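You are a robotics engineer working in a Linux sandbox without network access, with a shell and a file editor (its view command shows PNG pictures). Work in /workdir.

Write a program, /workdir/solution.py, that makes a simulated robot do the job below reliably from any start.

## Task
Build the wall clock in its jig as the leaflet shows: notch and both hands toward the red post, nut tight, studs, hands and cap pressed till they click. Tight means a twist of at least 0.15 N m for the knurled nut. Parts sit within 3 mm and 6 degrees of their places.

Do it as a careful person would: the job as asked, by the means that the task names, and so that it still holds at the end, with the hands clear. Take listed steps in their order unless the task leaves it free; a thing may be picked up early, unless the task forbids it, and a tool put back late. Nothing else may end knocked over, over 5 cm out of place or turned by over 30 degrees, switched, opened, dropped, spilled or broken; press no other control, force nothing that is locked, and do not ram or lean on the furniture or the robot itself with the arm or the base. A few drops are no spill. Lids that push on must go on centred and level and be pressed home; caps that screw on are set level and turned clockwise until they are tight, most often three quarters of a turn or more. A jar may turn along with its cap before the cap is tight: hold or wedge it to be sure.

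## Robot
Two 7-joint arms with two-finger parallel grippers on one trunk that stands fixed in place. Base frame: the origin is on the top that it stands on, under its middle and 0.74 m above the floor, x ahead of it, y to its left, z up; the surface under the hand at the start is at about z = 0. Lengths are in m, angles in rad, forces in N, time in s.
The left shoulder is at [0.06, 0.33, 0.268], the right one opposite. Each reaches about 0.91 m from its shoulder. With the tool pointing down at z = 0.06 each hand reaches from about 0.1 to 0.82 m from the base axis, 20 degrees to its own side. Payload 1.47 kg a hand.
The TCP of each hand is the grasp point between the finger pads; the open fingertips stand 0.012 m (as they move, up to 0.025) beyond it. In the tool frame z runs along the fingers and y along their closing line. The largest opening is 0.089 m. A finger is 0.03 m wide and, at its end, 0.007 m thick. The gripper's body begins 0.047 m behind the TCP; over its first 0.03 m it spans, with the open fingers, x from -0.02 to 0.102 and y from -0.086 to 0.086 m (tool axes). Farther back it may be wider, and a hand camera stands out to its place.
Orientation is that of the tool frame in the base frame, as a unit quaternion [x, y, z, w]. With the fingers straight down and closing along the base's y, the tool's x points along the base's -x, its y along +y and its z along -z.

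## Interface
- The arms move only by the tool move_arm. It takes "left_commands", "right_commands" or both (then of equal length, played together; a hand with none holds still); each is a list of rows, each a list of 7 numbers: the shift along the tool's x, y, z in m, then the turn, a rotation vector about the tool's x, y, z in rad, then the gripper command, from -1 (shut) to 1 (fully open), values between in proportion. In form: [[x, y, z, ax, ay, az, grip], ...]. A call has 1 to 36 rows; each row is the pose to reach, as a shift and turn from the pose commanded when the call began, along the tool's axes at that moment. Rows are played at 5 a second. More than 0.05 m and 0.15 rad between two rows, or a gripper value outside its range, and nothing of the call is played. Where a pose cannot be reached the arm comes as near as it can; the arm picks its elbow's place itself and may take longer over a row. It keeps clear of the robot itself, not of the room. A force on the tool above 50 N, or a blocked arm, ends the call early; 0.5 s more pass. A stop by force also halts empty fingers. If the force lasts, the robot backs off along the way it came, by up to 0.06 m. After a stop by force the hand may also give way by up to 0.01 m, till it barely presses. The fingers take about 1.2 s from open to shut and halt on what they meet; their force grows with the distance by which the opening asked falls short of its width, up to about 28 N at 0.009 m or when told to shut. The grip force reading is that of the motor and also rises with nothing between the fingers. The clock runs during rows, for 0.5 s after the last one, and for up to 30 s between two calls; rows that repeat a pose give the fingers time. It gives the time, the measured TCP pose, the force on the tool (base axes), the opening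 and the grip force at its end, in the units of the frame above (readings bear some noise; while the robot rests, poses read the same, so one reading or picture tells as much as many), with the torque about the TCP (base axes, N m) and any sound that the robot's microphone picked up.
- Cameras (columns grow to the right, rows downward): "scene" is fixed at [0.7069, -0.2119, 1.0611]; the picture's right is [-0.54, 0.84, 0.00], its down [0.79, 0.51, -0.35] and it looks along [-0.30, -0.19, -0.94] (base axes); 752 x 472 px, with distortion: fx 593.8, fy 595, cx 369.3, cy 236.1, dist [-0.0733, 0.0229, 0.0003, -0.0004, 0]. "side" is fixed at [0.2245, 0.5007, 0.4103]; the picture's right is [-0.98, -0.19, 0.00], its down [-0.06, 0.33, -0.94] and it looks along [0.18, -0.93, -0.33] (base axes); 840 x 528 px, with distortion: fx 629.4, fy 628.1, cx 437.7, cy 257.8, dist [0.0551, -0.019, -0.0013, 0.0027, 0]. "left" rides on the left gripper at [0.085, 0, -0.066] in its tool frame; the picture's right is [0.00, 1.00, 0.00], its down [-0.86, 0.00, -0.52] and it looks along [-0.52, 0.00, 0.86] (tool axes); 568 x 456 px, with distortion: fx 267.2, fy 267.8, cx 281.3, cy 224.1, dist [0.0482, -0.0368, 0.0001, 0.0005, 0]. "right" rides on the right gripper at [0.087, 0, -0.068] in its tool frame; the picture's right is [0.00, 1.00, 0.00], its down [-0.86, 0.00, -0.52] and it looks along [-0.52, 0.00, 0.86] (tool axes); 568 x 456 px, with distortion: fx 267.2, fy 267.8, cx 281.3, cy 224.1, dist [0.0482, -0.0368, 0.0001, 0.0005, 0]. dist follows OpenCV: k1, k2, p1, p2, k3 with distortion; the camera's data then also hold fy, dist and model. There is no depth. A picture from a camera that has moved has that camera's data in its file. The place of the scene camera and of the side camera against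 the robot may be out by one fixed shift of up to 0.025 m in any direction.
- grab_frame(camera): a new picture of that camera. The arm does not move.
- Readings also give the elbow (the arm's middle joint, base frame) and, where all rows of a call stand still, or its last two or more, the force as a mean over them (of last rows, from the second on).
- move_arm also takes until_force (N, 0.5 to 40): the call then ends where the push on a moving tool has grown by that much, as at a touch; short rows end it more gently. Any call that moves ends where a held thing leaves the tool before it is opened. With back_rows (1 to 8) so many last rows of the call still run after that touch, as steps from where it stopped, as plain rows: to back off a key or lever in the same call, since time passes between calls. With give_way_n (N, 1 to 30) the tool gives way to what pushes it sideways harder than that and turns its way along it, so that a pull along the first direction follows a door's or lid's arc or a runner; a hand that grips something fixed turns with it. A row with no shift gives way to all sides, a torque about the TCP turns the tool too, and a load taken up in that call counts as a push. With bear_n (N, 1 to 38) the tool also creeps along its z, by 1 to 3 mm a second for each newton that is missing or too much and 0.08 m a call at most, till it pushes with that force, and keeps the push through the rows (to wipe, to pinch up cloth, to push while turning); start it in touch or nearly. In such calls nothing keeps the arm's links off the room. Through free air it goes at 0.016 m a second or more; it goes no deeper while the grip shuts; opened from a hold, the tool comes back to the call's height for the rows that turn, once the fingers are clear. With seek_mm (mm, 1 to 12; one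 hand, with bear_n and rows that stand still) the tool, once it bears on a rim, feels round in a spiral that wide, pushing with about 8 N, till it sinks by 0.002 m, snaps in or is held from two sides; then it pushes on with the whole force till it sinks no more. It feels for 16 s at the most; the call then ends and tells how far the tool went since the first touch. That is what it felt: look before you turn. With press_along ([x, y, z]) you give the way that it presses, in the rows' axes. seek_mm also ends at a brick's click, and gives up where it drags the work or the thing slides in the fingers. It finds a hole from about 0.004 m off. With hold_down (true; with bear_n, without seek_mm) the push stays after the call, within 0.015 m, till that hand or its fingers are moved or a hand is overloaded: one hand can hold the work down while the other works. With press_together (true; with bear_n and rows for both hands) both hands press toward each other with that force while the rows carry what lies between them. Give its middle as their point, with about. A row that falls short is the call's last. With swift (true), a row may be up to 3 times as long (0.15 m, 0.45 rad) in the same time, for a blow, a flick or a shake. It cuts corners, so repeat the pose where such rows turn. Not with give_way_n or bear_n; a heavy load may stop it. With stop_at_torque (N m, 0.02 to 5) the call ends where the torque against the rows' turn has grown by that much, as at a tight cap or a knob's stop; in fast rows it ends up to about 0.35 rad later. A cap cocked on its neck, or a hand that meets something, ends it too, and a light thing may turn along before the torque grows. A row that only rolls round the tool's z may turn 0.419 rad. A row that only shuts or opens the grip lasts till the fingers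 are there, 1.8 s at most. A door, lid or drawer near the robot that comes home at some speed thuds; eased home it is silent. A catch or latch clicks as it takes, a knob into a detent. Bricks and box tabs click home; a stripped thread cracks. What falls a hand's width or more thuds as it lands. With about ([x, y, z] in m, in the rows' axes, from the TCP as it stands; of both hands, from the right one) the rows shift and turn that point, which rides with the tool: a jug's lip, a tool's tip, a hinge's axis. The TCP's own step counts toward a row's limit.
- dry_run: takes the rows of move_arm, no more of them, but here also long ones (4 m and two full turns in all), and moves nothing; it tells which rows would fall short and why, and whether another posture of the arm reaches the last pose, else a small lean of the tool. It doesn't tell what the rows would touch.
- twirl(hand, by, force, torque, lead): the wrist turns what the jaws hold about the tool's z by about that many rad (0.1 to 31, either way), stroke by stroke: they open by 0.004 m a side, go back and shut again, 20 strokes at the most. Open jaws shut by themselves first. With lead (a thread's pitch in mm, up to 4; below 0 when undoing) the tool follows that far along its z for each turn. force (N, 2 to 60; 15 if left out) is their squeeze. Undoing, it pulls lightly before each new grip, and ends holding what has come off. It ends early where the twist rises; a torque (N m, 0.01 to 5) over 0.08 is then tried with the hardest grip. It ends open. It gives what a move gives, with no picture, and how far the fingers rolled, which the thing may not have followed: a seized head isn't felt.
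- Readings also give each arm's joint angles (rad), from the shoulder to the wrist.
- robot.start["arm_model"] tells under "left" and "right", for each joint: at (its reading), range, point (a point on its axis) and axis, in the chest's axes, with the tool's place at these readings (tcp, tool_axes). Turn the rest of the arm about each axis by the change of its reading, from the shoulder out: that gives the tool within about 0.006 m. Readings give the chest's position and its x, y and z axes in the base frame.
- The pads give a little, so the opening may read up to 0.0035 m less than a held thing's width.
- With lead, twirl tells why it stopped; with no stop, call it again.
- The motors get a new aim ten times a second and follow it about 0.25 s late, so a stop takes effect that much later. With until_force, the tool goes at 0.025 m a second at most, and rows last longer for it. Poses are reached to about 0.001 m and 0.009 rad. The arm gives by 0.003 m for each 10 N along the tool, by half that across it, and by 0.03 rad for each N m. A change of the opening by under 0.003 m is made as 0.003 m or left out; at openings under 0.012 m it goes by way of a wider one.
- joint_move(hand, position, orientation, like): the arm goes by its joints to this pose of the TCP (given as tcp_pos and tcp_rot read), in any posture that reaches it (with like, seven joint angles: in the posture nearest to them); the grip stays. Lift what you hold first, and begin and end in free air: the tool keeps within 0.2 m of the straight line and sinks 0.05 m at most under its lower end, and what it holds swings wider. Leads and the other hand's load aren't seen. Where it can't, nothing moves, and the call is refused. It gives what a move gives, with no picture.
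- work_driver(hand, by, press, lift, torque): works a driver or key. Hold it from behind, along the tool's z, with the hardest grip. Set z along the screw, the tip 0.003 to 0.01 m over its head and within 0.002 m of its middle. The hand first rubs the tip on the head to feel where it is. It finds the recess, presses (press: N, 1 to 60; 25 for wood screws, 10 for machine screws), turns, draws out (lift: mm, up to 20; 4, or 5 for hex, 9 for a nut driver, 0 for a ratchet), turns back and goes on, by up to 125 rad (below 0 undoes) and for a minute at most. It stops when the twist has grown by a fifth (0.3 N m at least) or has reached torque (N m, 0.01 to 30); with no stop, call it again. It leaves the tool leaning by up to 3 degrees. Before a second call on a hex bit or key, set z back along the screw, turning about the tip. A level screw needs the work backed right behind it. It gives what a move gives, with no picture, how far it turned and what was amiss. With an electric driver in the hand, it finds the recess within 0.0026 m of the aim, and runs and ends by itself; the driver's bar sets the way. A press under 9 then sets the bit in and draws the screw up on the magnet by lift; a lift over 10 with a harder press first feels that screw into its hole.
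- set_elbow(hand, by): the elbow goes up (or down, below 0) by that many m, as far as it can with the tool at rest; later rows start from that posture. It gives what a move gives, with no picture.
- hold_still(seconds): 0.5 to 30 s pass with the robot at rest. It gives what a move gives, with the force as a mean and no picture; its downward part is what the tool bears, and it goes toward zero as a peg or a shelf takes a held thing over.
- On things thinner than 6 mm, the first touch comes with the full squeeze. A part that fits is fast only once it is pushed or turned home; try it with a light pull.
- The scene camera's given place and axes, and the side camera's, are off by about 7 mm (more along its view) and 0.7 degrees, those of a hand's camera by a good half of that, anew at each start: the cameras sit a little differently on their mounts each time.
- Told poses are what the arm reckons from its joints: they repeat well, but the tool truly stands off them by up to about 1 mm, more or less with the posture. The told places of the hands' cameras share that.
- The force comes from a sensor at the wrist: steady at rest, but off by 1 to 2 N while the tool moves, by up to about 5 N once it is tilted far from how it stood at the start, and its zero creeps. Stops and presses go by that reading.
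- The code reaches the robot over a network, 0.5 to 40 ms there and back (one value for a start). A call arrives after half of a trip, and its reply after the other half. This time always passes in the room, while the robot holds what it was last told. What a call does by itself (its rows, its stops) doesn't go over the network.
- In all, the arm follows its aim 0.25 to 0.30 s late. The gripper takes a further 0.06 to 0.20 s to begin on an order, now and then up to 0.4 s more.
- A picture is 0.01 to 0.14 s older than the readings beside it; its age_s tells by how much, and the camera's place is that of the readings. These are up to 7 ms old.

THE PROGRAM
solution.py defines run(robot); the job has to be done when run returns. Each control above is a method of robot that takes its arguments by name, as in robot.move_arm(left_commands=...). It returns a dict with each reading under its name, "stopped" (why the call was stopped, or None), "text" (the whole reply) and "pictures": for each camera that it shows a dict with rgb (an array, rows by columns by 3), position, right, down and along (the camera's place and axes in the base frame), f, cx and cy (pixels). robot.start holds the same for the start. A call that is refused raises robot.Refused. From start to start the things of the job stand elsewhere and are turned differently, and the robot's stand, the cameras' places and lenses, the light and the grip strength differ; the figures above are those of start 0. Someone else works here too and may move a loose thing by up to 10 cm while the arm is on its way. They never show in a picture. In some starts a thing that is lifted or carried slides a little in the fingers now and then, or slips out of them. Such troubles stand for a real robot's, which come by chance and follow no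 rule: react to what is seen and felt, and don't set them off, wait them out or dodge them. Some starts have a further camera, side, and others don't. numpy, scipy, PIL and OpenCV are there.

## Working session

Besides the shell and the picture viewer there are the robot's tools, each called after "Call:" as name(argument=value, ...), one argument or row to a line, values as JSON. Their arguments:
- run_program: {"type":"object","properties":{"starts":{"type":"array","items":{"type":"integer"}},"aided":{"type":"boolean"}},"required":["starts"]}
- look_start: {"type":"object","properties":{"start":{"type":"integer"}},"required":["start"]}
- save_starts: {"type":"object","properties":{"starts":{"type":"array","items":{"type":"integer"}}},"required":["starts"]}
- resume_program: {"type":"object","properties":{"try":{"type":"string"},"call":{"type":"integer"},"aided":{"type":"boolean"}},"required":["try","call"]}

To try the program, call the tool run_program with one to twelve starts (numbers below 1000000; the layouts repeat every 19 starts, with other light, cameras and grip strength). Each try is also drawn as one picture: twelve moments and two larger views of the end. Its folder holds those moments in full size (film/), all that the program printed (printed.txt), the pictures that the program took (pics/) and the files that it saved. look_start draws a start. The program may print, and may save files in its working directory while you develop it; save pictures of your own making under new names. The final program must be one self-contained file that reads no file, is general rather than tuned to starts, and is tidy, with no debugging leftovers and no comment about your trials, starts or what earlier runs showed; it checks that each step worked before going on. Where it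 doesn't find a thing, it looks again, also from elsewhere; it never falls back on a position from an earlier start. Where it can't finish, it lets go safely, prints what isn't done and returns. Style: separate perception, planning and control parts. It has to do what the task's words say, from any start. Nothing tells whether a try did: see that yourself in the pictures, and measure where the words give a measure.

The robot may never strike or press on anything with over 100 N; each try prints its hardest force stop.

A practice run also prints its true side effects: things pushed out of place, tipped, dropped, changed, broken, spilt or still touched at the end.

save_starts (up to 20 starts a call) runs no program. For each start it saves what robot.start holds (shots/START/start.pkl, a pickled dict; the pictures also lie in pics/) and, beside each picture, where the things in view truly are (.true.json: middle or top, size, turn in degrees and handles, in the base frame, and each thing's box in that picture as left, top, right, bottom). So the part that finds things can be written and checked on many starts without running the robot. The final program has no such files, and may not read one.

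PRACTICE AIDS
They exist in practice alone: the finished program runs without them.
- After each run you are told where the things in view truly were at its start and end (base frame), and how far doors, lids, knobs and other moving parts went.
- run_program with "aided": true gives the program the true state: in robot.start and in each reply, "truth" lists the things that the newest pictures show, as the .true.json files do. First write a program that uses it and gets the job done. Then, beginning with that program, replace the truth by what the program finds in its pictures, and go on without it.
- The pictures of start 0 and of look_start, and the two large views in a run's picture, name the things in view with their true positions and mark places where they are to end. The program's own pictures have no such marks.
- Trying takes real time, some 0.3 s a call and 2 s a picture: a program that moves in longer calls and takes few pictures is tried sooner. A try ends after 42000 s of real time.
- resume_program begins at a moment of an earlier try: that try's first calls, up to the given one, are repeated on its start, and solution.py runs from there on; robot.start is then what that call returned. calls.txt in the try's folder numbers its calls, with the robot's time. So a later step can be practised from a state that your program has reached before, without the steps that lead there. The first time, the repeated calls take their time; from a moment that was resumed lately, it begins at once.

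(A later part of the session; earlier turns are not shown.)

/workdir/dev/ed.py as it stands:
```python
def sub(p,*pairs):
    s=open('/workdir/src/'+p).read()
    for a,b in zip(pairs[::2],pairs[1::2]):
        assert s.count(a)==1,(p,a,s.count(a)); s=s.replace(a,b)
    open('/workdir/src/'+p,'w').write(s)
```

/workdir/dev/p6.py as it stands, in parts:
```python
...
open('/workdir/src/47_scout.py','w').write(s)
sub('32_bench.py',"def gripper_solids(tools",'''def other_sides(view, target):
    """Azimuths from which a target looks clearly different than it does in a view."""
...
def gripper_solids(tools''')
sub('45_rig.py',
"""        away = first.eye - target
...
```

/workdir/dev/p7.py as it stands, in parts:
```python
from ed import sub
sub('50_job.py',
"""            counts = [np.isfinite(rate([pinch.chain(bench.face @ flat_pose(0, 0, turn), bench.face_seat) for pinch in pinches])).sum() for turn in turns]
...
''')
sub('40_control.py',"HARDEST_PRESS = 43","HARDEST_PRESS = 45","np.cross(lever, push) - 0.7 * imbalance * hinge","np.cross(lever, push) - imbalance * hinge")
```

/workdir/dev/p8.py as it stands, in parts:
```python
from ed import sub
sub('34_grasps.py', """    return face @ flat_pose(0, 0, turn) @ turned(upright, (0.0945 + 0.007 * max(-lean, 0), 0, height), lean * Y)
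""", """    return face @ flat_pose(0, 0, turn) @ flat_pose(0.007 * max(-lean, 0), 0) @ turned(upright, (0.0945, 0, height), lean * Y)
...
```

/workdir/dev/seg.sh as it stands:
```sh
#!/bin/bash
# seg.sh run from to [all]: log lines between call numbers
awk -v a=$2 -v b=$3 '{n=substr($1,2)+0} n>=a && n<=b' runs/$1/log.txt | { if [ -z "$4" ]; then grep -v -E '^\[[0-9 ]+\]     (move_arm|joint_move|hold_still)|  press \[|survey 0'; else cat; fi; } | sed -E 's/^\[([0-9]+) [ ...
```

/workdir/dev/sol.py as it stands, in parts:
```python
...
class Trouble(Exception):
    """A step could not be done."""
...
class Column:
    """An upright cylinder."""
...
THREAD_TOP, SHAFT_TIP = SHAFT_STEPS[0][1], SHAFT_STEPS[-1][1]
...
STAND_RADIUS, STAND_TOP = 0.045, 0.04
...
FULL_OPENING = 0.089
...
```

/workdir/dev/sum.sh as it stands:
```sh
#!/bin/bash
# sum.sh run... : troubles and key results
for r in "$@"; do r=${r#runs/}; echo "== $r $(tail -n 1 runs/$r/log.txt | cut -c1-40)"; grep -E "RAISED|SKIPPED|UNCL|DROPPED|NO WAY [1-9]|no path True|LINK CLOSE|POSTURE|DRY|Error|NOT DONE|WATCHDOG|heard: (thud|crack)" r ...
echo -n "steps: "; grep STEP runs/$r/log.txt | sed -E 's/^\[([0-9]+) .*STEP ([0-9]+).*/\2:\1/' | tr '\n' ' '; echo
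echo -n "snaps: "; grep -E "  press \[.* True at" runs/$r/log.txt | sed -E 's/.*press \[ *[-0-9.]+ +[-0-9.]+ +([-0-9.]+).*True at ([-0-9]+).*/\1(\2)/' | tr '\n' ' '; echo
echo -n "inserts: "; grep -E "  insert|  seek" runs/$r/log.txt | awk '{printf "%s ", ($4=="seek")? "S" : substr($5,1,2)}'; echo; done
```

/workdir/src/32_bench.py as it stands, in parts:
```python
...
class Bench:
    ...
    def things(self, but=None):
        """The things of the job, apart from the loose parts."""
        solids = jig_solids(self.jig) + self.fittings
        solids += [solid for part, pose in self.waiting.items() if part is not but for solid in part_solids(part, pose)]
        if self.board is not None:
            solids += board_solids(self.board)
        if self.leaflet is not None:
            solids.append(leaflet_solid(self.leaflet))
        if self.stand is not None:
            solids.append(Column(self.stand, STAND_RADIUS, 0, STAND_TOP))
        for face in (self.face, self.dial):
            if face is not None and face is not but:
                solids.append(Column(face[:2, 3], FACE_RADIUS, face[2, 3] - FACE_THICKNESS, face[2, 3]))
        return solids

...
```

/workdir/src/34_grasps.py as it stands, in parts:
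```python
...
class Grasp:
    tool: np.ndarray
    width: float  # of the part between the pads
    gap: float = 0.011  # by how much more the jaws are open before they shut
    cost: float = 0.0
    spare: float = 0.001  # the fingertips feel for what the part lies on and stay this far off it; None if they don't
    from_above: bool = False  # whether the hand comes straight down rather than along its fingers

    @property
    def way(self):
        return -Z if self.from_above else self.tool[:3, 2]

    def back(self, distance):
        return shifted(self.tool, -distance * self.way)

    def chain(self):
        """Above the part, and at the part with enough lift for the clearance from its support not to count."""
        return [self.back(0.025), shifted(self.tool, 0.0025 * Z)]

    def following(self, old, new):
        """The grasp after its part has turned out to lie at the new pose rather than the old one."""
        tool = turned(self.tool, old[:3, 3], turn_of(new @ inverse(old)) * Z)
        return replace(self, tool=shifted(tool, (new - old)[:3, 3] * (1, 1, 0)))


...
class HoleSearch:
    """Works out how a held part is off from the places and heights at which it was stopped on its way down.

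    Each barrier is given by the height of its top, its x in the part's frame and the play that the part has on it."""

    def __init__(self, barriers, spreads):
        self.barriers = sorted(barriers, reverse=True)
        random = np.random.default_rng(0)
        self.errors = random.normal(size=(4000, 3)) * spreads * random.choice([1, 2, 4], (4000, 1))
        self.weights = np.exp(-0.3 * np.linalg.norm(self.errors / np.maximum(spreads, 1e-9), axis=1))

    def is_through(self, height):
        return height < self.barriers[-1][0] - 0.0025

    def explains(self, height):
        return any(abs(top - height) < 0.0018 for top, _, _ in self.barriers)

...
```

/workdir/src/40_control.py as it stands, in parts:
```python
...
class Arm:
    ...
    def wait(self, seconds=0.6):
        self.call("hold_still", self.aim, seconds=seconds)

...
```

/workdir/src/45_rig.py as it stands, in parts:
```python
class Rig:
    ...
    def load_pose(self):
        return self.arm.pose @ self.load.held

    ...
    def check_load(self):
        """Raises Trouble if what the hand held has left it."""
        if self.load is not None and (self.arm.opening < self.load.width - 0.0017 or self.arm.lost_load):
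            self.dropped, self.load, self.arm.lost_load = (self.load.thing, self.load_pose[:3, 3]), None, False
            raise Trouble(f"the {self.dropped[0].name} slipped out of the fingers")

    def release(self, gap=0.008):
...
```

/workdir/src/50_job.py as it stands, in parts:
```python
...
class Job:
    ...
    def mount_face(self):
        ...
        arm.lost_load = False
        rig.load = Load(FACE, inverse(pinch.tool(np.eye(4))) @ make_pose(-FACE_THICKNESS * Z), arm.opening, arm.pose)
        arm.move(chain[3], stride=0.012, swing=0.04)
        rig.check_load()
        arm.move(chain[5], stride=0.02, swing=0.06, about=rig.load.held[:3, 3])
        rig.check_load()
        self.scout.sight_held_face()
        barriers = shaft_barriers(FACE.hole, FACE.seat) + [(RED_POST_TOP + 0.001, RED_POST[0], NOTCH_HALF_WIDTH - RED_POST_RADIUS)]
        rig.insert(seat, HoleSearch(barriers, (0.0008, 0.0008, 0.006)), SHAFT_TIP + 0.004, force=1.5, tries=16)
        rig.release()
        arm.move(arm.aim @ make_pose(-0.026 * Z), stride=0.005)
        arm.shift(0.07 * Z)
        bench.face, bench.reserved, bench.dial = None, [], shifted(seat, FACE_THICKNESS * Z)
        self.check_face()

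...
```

```bash
cd /workdir && for r in 029_start15 029_start3 029_start5; do echo == $r; grep -B14 DROPPED runs/$r/log.txt | grep -vE "TRUTH|POSTURE" | sed -E 's/ +/ /g' | cut -c1-170; done; ls runs | tr '\n' ' '; grep -l "left the tool" runs/*/log.txt
```

```text
== 029_start15
[1106 1611 1198] move_arm p [ 582.1 -240.2 41. ] F [ 0.9 0.3 -0.2] w 22.8 
[1107 1612 1199] move_arm p [ 581.9 -239.7 41.1] F [ 0.6 0.3 -0.2] w 22.8 
[1108 1615 1200] move_arm {'until_force': 2.5} p [ 582.3 -239.7 25.7] OFF [ 0.25 -0.25 -4.62] 0.003 F [0.8 0.6 0.5] w 22.8 stopped in row 10 (right hand): the force on th
[1108 1615 1200] take: touched True short -0.38
[1109 1616 1200] move_arm p [ 582.2 -239.6 26.6] F [ 0.5 0.7 -0.4] w 22.8 
[1110 1617 1201] move_arm p [ 582.1 -239.6 26.6] F [ 0.8 0.8 -0.3] w 11.6 
[1111 1618 1202] hold_still {'seconds': 0.5} p [ 582.1 -239.6 26.6] F [ 0.8 0.7 -0.4] w 11.6 
[1111 1618 1202] held [-16.4 0.13 20.83] 11.6
[1112 1619 1202] move_arm p [ 581.9 -239.7 61.3] F [ 0.8 0.4 -0.7] w 10.4 
[1113 1620 1203] move_arm p [ 582.5 -239.4 69. ] OFF [-0.05 -0.62 16.08] 0.002 F [ 0.3 0.1 -0.2] w 0.0 stopped in row 1 (right hand): the held thing left the tool; the co
[1114 1621 1203] hold_still {'seconds': 0.5} p [ 582.6 -239.1 69.1] F [ 0.6 0.7 -0.1] w 0.0 
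[1115 1621 1204] TROUBLE hour stud 2 the stud slipped out of the fingers
[1116 1622 1205] move_arm p [ 582.3 -240. 154.9] F [ 0.5 0.7 -0.4] w 0.0 
[1116 1622 1205] DROPPED stud at [-221.3 -64.71 48.25]
== 029_start3
[200 284 246] move_arm {'until_force': 6} p [345.9 317.5 70.3] F [-0.1 -0.1 0.2] w 32.7 the right forearm leant on something, up to 18 N | hardest press of base, trunk or
[201 285 247] hold_still {'seconds': 0.5} p [345.9 317.4 70.2] F [-0.1 -0.2 0.2] w 32.7 the right forearm leant on something, up to 12 N | hardest press of base, trunk or
[202 285 247] part rubber washer [-0.28 0.2 1.12] -7.807158326522754e-13 0.8246753246753247 lean 0.0
[203 285 248] scene [10.23 -9.39 7.14] 0.2162322842665947 0.9266802443991853 0.9266802443991853
[204 287 248] move_arm p [345.9 318. 60. ] F [0.1 0.2 0.4] w 32.7 the right forearm leant on something, up to 13 N | hardest press of base, trunk or arm so far: 40 N | st
[205 289 249] move_arm {'until_force': 4} p [346.3 318.1 45.6] F [0.2 0.2 0.2] w 32.7 the right forearm leant on something, up to 11 N | hardest press of base, trunk or a
[205 289 249] take: touched False short 0.52
[206 291 251] move_arm p [346.1 318.1 45.4] F [-0.2 0. 0.8] w 20.0 the right forearm leant on something, up to 10 N | hardest press of base, trunk or arm so far: 40 N | s
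[207 292 253] hold_still {'seconds': 0.5} p [346.1 318.1 45.3] F [0.1 0. 0.3] w 22.4 the right forearm leant on something, up to 10 N | hardest press of base, trunk or ar
[207 292 253] held [ 0.03 0.15 22.18] 22.4
[208 294 255] move_arm p [345.5 318. 80. ] F [ 0.1 -0.1 -0.1] w 18.4 the right forearm leant on something, up to 13 N | hardest press of base, trunk or arm so far: 40 N |
[208 294 255] TROUBLE the rubber washer the rubber washer slipped out of the fingers
[209 295 256] move_arm p [346. 317.7 155.8] F [0.3 0. 0.5] w 18.4 the right forearm leant on something, up to 11 N | hardest press of base, trunk or arm so far: 40 N | st
[209 295 256] DROPPED rubber washer at [ -5.72 -160.39 57.82]
== 029_start5
[649 1329 1461] take: touched True short -0.38
[650 1330 1461] move_arm p [ 294.3 -306.1 26.6] F [ 0.7 0.1 -0.7] w 22.7 
[651 1332 1462] move_arm p [ 294.3 -306.1 26.6] F [ 0.7 0.3 -0.7] w 12.2 
[652 1332 1462] hold_still {'seconds': 0.5} p [ 294.3 -306.1 26.6] F [ 0.5 0.4 -0.6] w 12.2 
[652 1332 1462] held [-16.09 -0.54 20.12] 12.2
[653 1334 1463] move_arm p [ 294.1 -305.9 61.4] F [ 0.5 0.2 -1.1] w 12.2 
[654 1335 1464] move_arm p [ 293.5 -305.9 85.1] F [ 0.3 0.1 -1.2] w 12.2 
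[655 1336 1465] hold_still {'seconds': 0.5} p [ 293.7 -305.8 85.4] F [ 0.5 0.2 -1.1] w 12.2 
[657 1338 1467] joint_move p [ 586.4 -256.7 298. ] F [ 0.6 -0.6 -0.8] w 12.2 
[658 1338 1468] refused it found no way there; nothing moved [-0.871 -0.3 0.822 2.316 -1.731 -0.11 1.098] [-0.2268 0.3205 0.4482 1.9183 -1.5035 0.8663 1.8576]
[659 1340 1469] joint_move p [ 635.3 -280.7 316.8] OFF [ -8.71 -10.28 -33.25] 0.288 F [ 0.5 -1.7 -1.1] w 0.0 heard: thud | stopped (right hand): the held thing left the t
[659 1340 1469] TROUBLE hour stud 4 the stud slipped out of the fingers
[659 1340 1469] DROPPED stud at [-173.74 -18.76 294.68]
002_start0 003_start0 004_start0 005_start0 007_start0 007_start13 008_start0 009_start0 010_start0 011_start0 012_start0 013_start0 014_start0 015_start0 016_start0 017_start0 018_start0 019_start0 020_start0 021_start17 021_start4 022_start1 022_start10 022_start13 022_start14 022_start15 022_start18 022_start2 022_start25 022_start7 022_start8 023_start0 023_start4 024_start0 025_start0 026_start0 027_start0 028_start0 029_start15 029_start17 029_start2 029_start3 029_start5 029_start7 030_start17 030_start3 031_start17 031_start3 032_start15 032_start2 033_start2 034_start19 034_start20 034_start23 034_start25 035_start24 035_start25 035_start26 035_start27 035_start28 035_start29 runs/007_start0/log.txt
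runs/007_start13/log.txt
runs/014_start0/log.txt
runs/023_start4/log.txt
runs/027_start0/log.txt
runs/029_start15/log.txt
runs/029_start17/log.txt
runs/029_start3/log.txt
runs/029_start5/log.txt
runs/030_start3/log.txt
runs/035_start24/log.txt
runs/035_start29/log.txt
```

```bash
cd /workdir && sed -i 's/|heard: (thud|crack)"/|leant|heard: (thud|crack)"/' dev/sum.sh; grep -c leant runs/03[2-5]*/log.txt | tr '\n' ' '; echo; W=170 bash dev/seg.sh 035_start28 60 80 | cut -c1-170; W=170 bash dev/seg.sh 035_start28 342 548 | cut -c1-170
```

```text
runs/032_start15/log.txt:0 runs/032_start2/log.txt:0 runs/033_start2/log.txt:0 runs/034_start19/log.txt:0 runs/034_start20/log.txt:0 runs/034_start23/log.txt:0 runs/034_start25/log.txt:0 runs/035_start24/log.txt:0 runs/035_start25/log.txt:0 runs/035_start26/log.txt:0 runs/035_start27/log.txt:0 runs/035_start28/log.txt:0 runs/035_start29/log.txt:0 
62 inspect stud 2 [ 0.75 -0.52 0.84] [-0.973 -0.223 -0.052] 0.044
62 TRUTH hour stud tool [ 0.3 -0.5 0.2] jig [-0.4 0.4 -0.2] yaw -83 tilt 92 93 [0.0, 0.012]
70 relocate [-0.67 -0.05 -0.98] [ 0.088 -0.233 -0.639] 0.281
70 TRUTH hour stud tool [ 64.7 -70. -0.7] jig [-24.6 92.1 0.7] yaw -34 tilt 92 93 [-0.001, 0.013]
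72 take: touched True short -2.88
77 RAISED the fingers missed the stud
77 TROUBLE making room the fingers missed the stud
342 dial [ 0.24 0.68 72.4 ] [ 0.039 0.008 -0.222] 0.924
342 TRUTH poured clock face tool [0.3 0.2 0.4] jig [-0.1 0.3 -0.4] yaw 0 tilt 0 0 [0.065, 0.072]
342 STEP 9 hour stud 1
345 NO WAY 18 0
348 inspect stud 2 [-0.62 -0.35 -0.61] [-0.843 -0.534 -0.051] 0.015
348 TRUTH hour stud tool [ 0.6 0.1 -0.7] jig [-0. 0.9 0.2] yaw -90 tilt 92 93 [0.0, 0.012]
356 relocate [ 0.37 -0.11 -0.29] [ 0.868 -1.294 -0.808] 0.059
356 TRUTH hour stud tool [ 0.2 -0.5 -0.8] jig [-0.4 0.7 0.6] yaw -90 tilt 92 95 [0.0, 0.012]
359 take: touched True short -1.26
362 held [15.28 0.14 19.49] 11.5
376 inspect stud 2 [-1.44 0.58 1.1 ] [-0.488 -0.871 -0.049] 0.050
376 TRUTH hour stud tool [-0. 0.6 0.8] jig [ 0.5 0.3 -0.8] yaw -168 tilt 92 93 [-0.001, 0.013]
384 relocate [-0.12 0.41 0.15] [-0.569 0.352 -0.588] 0.040
384 TRUTH hour stud tool [ 0.2 -0.9 1. ] jig [ 0.9 0.1 -1. ] yaw -168 tilt 92 92 [-0.001, 0.013]
386 take: touched True short -0.88
389 held [-16.2 0.3 18.99] 11.5
393 TRUTH hour stud tool [ 0.4 -0.2 1.4] jig [ 0.3 -0.3 -1.4] yaw 14 tilt 92 92 [0.058, 0.073]
398 dial [-0.7 1.8 71.17] [ 0.111 -0.076 0.080] 0.841
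398 TRUTH hour stud tool [0.1 0.6 1.2] jig [ 0.9 -1. 0.1] yaw 100 tilt 1 0 [0.088, 0.104]
401 insert stud offset [-0.05 -0.14] 0.15 stop 75.11 True
402 TRUTH hour stud tool [-0.2 -0.4 1.1] jig [ 1.2 0.1 -0.1] yaw 100 tilt 1 0 [0.069, 0.085]
409 insert stud offset [0.41 0.98] 0.08 stop 75.2 True
410 TRUTH hour stud tool [-0.3 0.4 2. ] jig [ 1.8 -1. -0.2] yaw 100 tilt 1 0 [0.069, 0.085]
415 insert stud offset [-1.07 0.05] 0.08 stop 75.21 True
416 TRUTH hour stud tool [-0.2 0.4 0.9] jig [ 0.8 -0.6 -0.2] yaw 100 tilt 1 0 [0.069, 0.085]
420 insert stud offset [ 0.9 -0.72] 0.08 stop 75.2 True
421 TRUTH hour stud tool [-0.2 0.3 1.6] jig [ 1.5 -0.8 -0.2] yaw 100 tilt 1 0 [0.069, 0.085]
425 insert stud offset [-0.49 -1.47] 0.08 stop 75.11 True
426 TRUTH hour stud tool [-0.1 0.1 0.8] jig [ 0.8 -0.4 -0.1] yaw 100 tilt 0 0 [0.07, 0.085]
435 insert stud offset [1.87 0.79] 0.15 stop 76.1 True
436 TRUTH hour stud tool [-0.1 -0.3 1.1] jig [ 1.1 -0. -0.1] yaw 100 tilt 0 0 [0.07, 0.086]
439 insert stud offset [-1.12 1.75] 0.15 stop 76.29 True
440 TRUTH hour stud tool [-0.3 0.3 1.2] jig [ 1.1 -0.7 -0.3] yaw 100 tilt 0 0 [0.071, 0.086]
443 insert stud offset [ 1.04 -2.1 ] -0.03 stop 76.74 True
444 TRUTH hour stud tool [0.2 0.3 1.1] jig [ 0.9 -0.6 0.3] yaw 100 tilt 0 0 [0.071, 0.087]
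454 insert stud offset [-2.07 -0.31] 0.01 stop 76.8 True
455 TRUTH hour stud tool [0.2 0.3 1.4] jig [ 1.2 -0.7 0.2] yaw 100 tilt 0 0 [0.071, 0.087]
456 RAISED the stud did not go on
456 TROUBLE hour stud 1 the stud did not go on 
471 inspect stud 2 [-1.32 -0.26 -1.19] [ 0.445 -0.894 -0.031] 0.067
471 TRUTH hour stud tool [ 0.7 -0.9 -0.1] jig [ 1. 0.6 -0. ] yaw -164 tilt 92 92 [-0.001, 0.013]
479 relocate [-0.24 0.47 -0.38] [-0.235 -0.230 3.232] 0.063
479 TRUTH hour stud tool [ 1.3 -0.8 -0.4] jig [1.5 0.4 0.4] yaw -165 tilt 92 91 [-0.001, 0.013]
481 take: touched True short -0.88
484 held [-16.21 -0.02 20.53] 11.5
488 TRUTH hour stud tool [ 0.8 -0.3 0. ] jig [ 0.8 0. -0. ] yaw 19 tilt 92 91 [0.058, 0.072]
493 dial [-0.82 1.93 71.36] [ 0.063 -0.114 -0.027] 0.932
493 TRUTH hour stud tool [0.8 0.2 0.1] jig [-0. -0.3 0.8] yaw 99 tilt 1 0 [0.089, 0.105]
501 insert stud offset [-0.38 -0.06] 0.01 stop 72.04 True
510 stud 1 [0.04 1.16 0.94] 0.069
510 TRUTH hour stud tool [-1. 0.1 0.1] jig [-0.4 1. -0. ] yaw 160 tilt 0 0 [0.067, 0.083]
515 TRUTH hour stud tool [-0.4 -1. 0. ] jig [-0.4 1. -0. ] yaw 160 tilt 0 0 [0.067, 0.083]
518 take: touched False short 0.22
520 held [ 0.23 -0.12 27.1 ] 11.5
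525 insert stud offset [-0.15 -0.06] -0.25 stop 73.1 True
530 stud 0 [ 0.24 -0.63 1.76] 0.036
530 TRUTH hour stud tool [-0.9 0.3 0.1] jig [ 0.5 -0.8 -0. ] yaw -20 tilt 0 0 [0.067, 0.083]
535 press from [ 0.5 -0.16 -0.41] True
548 TRUTH hour stud tool [-0. -0.2 -0. ] jig [-0.2 -0.1 -0. ] yaw -19 tilt 0 0 [0.066, 0.082]
548 STEP 10 hour stud 2
```

```bash
cd /workdir && grep -E "insert stud|STEP|  stud [0-9]|held \[" runs/035_start25/log.txt | sed -E 's/ +/ /g' | cut -c1-120 | sed -n '15,60p'; grep -h "insert stud" runs/03[2-5]*/log.txt | awk '{print $(NF-1)}' | sort -n | tr '\n' ' '
```

```text
[300 575 808] held [-16.75 -0.05 19.45] 11.7
[315 590 830] insert stud offset [ 0.04 -0.01] -0.15 stop 71.86 True
[332 607 849] held [-0.17 0.01 26.9 ] 11.7
[338 618 865] insert stud offset [0.16 0.05] -0.12 stop 72.6 True
[368 656 1001] STEP 10 hour stud 2
[393 691 1027] held [-16.33 -0.09 19.36] 12.0
[410 710 1055] insert stud offset [0.03 0.21] -0.1 stop 71.84 True
[429 729 1080] held [ 0.28 0.08 26.9 ] 11.7
[437 742 1097] insert stud offset [ 0.01 -0.27] -0.01 stop 75.6 True
[443 748 1106] insert stud offset [-0. 0.43] -0.01 stop 76.1 True
[450 756 1119] insert stud offset [ 0.92 -0.05] -0.01 stop 73.0 True
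[476 788 1225] STEP 11 hour stud 3
[497 812 1248] held [-16.02 0.02 19.14] 12.0
[510 825 1270] insert stud offset [-0.02 -0. ] -0.14 stop 72.01 True
[529 844 1296] held [-0.06 0.18 26.5 ] 11.7
[535 856 1312] insert stud offset [0.19 0.04] -0.27 stop 76.7 True
[539 860 1318] insert stud offset [-0.31 0.25] -0.27 stop 77.0 True
[545 866 1326] insert stud offset [-0.06 -1. ] -0.27 stop 76.5 True
[552 874 1339] insert stud offset [0.88 0.76] -0.27 stop 74.4 True
[578 906 1461] STEP 12 hour stud 4
[603 939 1490] held [-16.53 0.13 19.71] 12.0
[621 958 1519] insert stud offset [ 0.21 -0.12] 0.08 stop 71.86 True
[650 993 1665] STEP 13 the hour hand
[663 1009 1679] held [ 0.18 -0.12 25.5 ] 14.1
[755 1116 1841] STEP 14 the minute hand
[767 1131 1853] held [ 0.06 0.03 24.43] 14.1
[791 1156 1892] STEP 15 the cap
[811 1180 1913] held [-11.71 0.22 26.78] 12.9
[841 1218 1949] held [ 0.03 0.55 25.34] 12.9
70.99 71.12 71.2 71.29 71.49 71.54 71.71 71.74 71.76 71.78 71.84 71.86 71.86 71.89 71.98 71.99 72.01 72.04 72.04 72.07 72.1 72.14 72.19 72.25 72.25 72.27 72.41 72.51 72.55 72.57 72.58 72.6 72.6 72.63 72.7 72.71 72.8 72.8 72.8 72.8 72.8 72.8 72.8 72.8 72.81 72.9 72.9 72.9 72.9 72.9 72.92 73.0 73.0 73.0 73.1 73.1 73.1 73.1 73.1 73.1 73.1 73.2 73.2 73.2 73.4 73.88 73.94 74.4 74.71 75.11 75.11 75.2 75.2 75.21 75.41 75.6 75.61 75.88 76.1 76.1 76.29 76.48 76.5 76.68 76.7 76.71 76.74 76.8 77.0 
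```

```bash
cd /workdir && grep -h -A3 "part rubber washer" runs/03[2-5]*/log.txt | head -0; for r in runs/03[2-5]*; do awk '/STEP 4/{f=1} /STEP 5/{f=0} f' $r/log.txt | grep -A14 "  held \[" | grep -oE " w [0-9.]+" | awk '{printf "%s ", $2}'; echo; done; grep -B3 -A4 "left the tool" runs/035_start24/log.txt | sed -E 's/ +/ /g' | cut -c1-150; cat src/30_planning.py | sed -n '100,214p'
```

```text
20.7 20.7 20.7 20.7 20.7 20.7 20.7 26.4 26.4 26.4 26.4 
18.9 18.9 18.9 18.9 18.9 18.9 18.9 20.8 24.4 24.4 24.4 

19.1 19.1 19.1 19.1 19.1 19.1 19.1 19.1 20.9 25.2 25.2 25.2 
19.2 19.2 19.2 19.2 19.2 19.2 20.8 25.5 25.5 25.5 25.5 25.5 
18.9 18.9 18.9 18.9 18.9 18.9 18.9 18.9 18.9 20.8 19.7 
19.2 19.2 19.2 19.2 19.2 19.2 19.2 19.2 19.2 20.7 20.7 
19.2 19.2 19.2 19.2 19.2 19.2 19.2 20.8 25.5 25.5 25.5 25.5 
19.2 19.2 19.2 19.2 19.2 19.2 19.2 19.2 19.2 20.7 25.2 25.2 
19.1 19.1 19.1 19.1 19.1 19.1 19.1 19.1 19.1 20.9 25.2 25.2 
19.2 19.2 19.2 19.2 19.2 19.2 19.2 19.2 19.2 20.7 20.7 
19.7 19.7 19.7 19.7 19.7 19.7 20.9 25.9 25.9 25.9 25.9 25.9 
19.2 19.2 19.2 19.2 19.2 19.2 19.2 19.2 20.8 25.2 25.6 25.6 
[162 230 275] move_arm p [ 460.9 -314.1 60.4] F [0.1 0. 0.1] w 32.8 
[163 232 277] move_arm {'until_force': 4} p [ 461. -314.3 45.2] F [0.2 0.2 0.2] w 32.8 
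[163 232 277] take: touched False short 0.12
[164 234 280] move_arm p [ 460.9 -314.3 45.1] F [0.1 0.3 0.2] w 20.0 stopped in row 1 (right hand): the held thing left the tool; the commanded pose i
[165 235 281] move_arm p [ 461. -314.2 45.2] F [0.2 0.1 0.1] w 33.3 
[166 237 283] move_arm p [ 461. -314.2 45.2] F [0.2 0.1 0.4] w 19.2 
[167 238 285] hold_still {'seconds': 0.5} p [ 461. -314.2 45.2] F [0.2 0.2 0.6] w 19.2 
[167 238 285] held [ 0.38 -0.05 21.5 ] 19.2
    def clearance(self, postures, tool_balls, solids):
        """The least gap between the arm and the solids in each posture; the links count as a little thicker."""
        centres, radii = self.kinematics.balls(postures, tool_balls)
        gaps, hand = distance_to(solids, centres), len(self.kinematics.link_balls)
        gaps[:, 5:hand] = np.minimum(gaps[:, 5:hand], distance_to(self.own_base, centres[:, 5:hand]))
        gaps[:, hand:] = np.minimum(gaps[:, hand:], distance_to(self.no_hand_zone, centres[:, hand:]))
        gaps[:, :hand] -= self.LINK_MARGIN
        return (gaps - radii).min(1)

    def strain(self, postures):
        """How awkward postures are: elbow swung out, joints near their limits, arm stretched."""
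        low, high = self.kinematics.limits.T
        room = np.minimum(postures - low, high - postures)
        return (0.6 * postures[:, 2] ** 2 + 12 * (np.maximum(0.45 - room, 0) ** 2).sum(1)
                + 6 * np.maximum(0.75 - postures[:, 3], 0) ** 2)

    def postures(self, chains, tool_balls, solids, near, margin=0.0, travel_cost=0.03):
        """For each chain of poses that the arm is to pass in one sweep: (cost, postures), or (inf, None)."""
        chains = np.array(chains)
        seeds = [self.kinematics.seeds(chain[0]) for chain in chains]
        owner = np.repeat(np.arange(len(chains)), [len(group) for group in seeds])
        postures, cost, found = np.concatenate(seeds), np.zeros(len(owner)), []
        for stage in range(chains.shape[1]):
            before = postures
            postures, good = self.kinematics.solve(chains[owner, stage], before, steps=20 if stage else 45)
            if stage:
                good &= np.abs(postures - before).max(1) < 1.0
            if good.any():
                good[good] = self.clearance(postures[good], tool_balls, solids) > margin
            found = [earlier[good] for earlier in found + [postures]]
            owner, postures = owner[good], postures[good]
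            cost = np.maximum(cost[good], self.strain(postures))
            if not len(owner):
                return [(np.inf, None)] * len(chains)
        cost += travel_cost * np.abs(found[0] - near).sum(1)
        best = [(np.inf, None)] * len(chains)
        for index in np.argsort(-cost):
            best[owner[index]] = (cost[index], [stage[index] for stage in found])
        return best

    def path(self, start, goal, tool_balls, solids, loaded, roam, margin=0.012):
        """Postures between which straight joint moves lead from start to goal, or None. `roam` allows for detours."""
        ceiling = max(self.kinematics.forward([start, goal])[:, 2, 3].max() + 0.1, 0.55)
        at_start, at_goal = self.clearance(np.array([start, goal]), tool_balls, solids) - 0.001

        def free(first, last):
            line = np.linspace(first, last, int(np.abs(last - first).max() / 0.035) + 2)
            needed = np.minimum(margin, np.minimum(at_start + 0.02 * np.abs(line - start).max(1),
                                                   at_goal + 0.02 * np.abs(line - goal).max(1)))
            return (self.kinematics.forward(line[::3])[:, 2, 3].max() < ceiling
                    and bool(np.all(self.clearance(line, tool_balls, solids) > needed)))

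        route = self.low_path(start, goal, free) if loaded else None
        if route is not None:
            return route
        if free(start, goal):
            return [start, goal]
        for rise in (0.04, 0.1, 0.18, 0.28):
            ends = np.array([start, goal])
            above, reached = self.kinematics.solve(make_pose(rise * Z) @ self.kinematics.forward(ends), ends)
            route = [start, *above[reached], goal]
            if all(free(*leg) for leg in zip(route, route[1:])):
                return self.shorten(route, free)
        return self.explore(start, goal, free) if roam else None

    def low_path(self, start, goal, free):
        """A route on which the TCP goes nearly straight and no higher than it must, as suits carrying, or None."""
        line = np.linspace(start, goal, int(np.abs(goal - start)[:6].max() / 0.5) + 4)
        tools = self.kinematics.forward(line)
        first, last = tools[[0, -1], :3, 3]
        for height in max(first[2], last[2]) + np.array([0.0, 0.025, 0.05, 0.09]):
            def low_and_free(*leg):
                points = self.kinematics.forward(np.linspace(*leg, 7))[:, :3, 3]
                bulge = np.linalg.norm((points - np.linspace(points[0], points[-1], 7))[:, :2], axis=1).max()
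                return points[:, 2].max() < height + 0.025 and bulge < 0.06 and free(*leg)

            shares = np.linspace(0, 1, len(line) - 2)[:, None]
            tools[1:-1, :3, 3] = (first + shares * (last - first)) * (1, 1, 0) + height * Z
            postures, reached = self.kinematics.solve(tools[1:-1], line[1:-1])
            route = [start, *postures[reached], goal]
            if all(np.abs(leg[1] - leg[0])[:6].max() < 1.2 and low_and_free(*leg) for leg in zip(route, route[1:])):
                return self.shorten(route, low_and_free)
        return None

    def explore(self, start, goal, free):
        """Grows a random tree from either end until the two meet."""
        random = np.random.default_rng(0)
        low, high = self.kinematics.limits.T
        low = np.maximum(low + 0.1, np.minimum(start, goal) - 0.9)
        high = np.minimum(high - 0.1, np.maximum(start, goal) + 0.9)
        trees = [[[start]], [[goal]]]
        for attempt in range(700):
            mine, other = trees[attempt % 2], trees[1 - attempt % 2]
            aim = random.uniform(low, high)
            branch = min(mine, key=lambda route: np.linalg.norm(route[-1] - aim))
            node = branch[-1] + (aim - branch[-1]) * min(1, random.uniform(0.2, 1.0) / np.linalg.norm(aim - branch[-1]))
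            if not free(branch[-1], node):
                continue
            mine.append(branch + [node])
            partner = min(other, key=lambda route: np.linalg.norm(route[-1] - node))
            if free(node, partner[-1]):
                route = mine[-1] + partner[::-1]
                return self.shorten(route[::-1] if attempt % 2 else route, free)
        return None

    @staticmethod
    def shorten(route, free):
        short, index = [route[0]], 0
        while index < len(route) - 1:
            index = next(ahead for ahead in range(len(route) - 1, index, -1)
                         if ahead == index + 1 or free(route[index], route[ahead]))
            short.append(route[index])
        return short
```

```bash
cd /workdir/dev && cat > p9.py <<'EOF'
from ed import sub
sub('34_grasps.py',
"""    Each barrier is given by the height of its top, its x in the part's frame and the play that the part has on it.\"\"\"

    def __init__(self, barriers, spreads):
        self.barriers = sorted(barriers, reverse=True)
""", """    Each barrier is given by the height of its top, its x in the part's frame and the play that the part has on it.
    A part that rests on a barrier may seem to be lower than that by `give`.\"\"\"

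    def __init__(self, barriers, spreads, give=0.0025):
        self.barriers, self.give = sorted(barriers, reverse=True), give
""",
"self.barriers[-1][0] - 0.0025", "self.barriers[-1][0] - self.give")
sub('50_job.py', "HoleSearch(barriers, (0.0008, 0.0008, 0.006)), SHAFT_TIP", "HoleSearch(barriers, (0.0008, 0.0008, 0.007), 0.007), SHAFT_TIP")
sub('32_bench.py', "solids.append(Column(self.stand, STAND_RADIUS, 0, STAND_TOP))", "solids.append(Column(self.stand, STAND_RADIUS, 0, STAND_TOP + 0.006 * (self.face is None)))")
sub('45_rig.py', """        \"\"\"Raises Trouble if what the hand held has left it.\"\"\"
        if self.load is not None and (self.arm.opening < self.load.width - 0.0017 or self.arm.lost_load):
            self.dropped, self.load, self.arm.lost_load = (self.load.thing, self.load_pose[:3, 3]), None, False
            raise Trouble(f"the {self.dropped[0].name} slipped out of the fingers")
""", """        \"\"\"Raises Trouble if what the hand held has left it, or has turned in it.\"\"\"
        arm, load = self.arm, self.load
        if load is None or (arm.opening > load.width - 0.0017 and not arm.lost_load):
            return
        arm.wait(1.5)
        arm.lost_load = False
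        if arm.opening > arm.asked_opening + 0.003:
            load.width = arm.opening
            raise Trouble(f"the {load.thing.name} turned in the fingers")
        self.dropped, self.load = (load.thing, self.load_pose[:3, 3]), None
        raise Trouble(f"the {load.thing.name} slipped out of the fingers")
""")
sub('40_control.py', """    @property
    def wrench(self):""", """    @property
    def asked_opening(self):
        return (self.grip + 1) / 2 * FULL_OPENING

    @property
    def wrench(self):""")
EOF
python3 p9.py; cd ..; python3 dev/build.py
```

```text
(no output)
```

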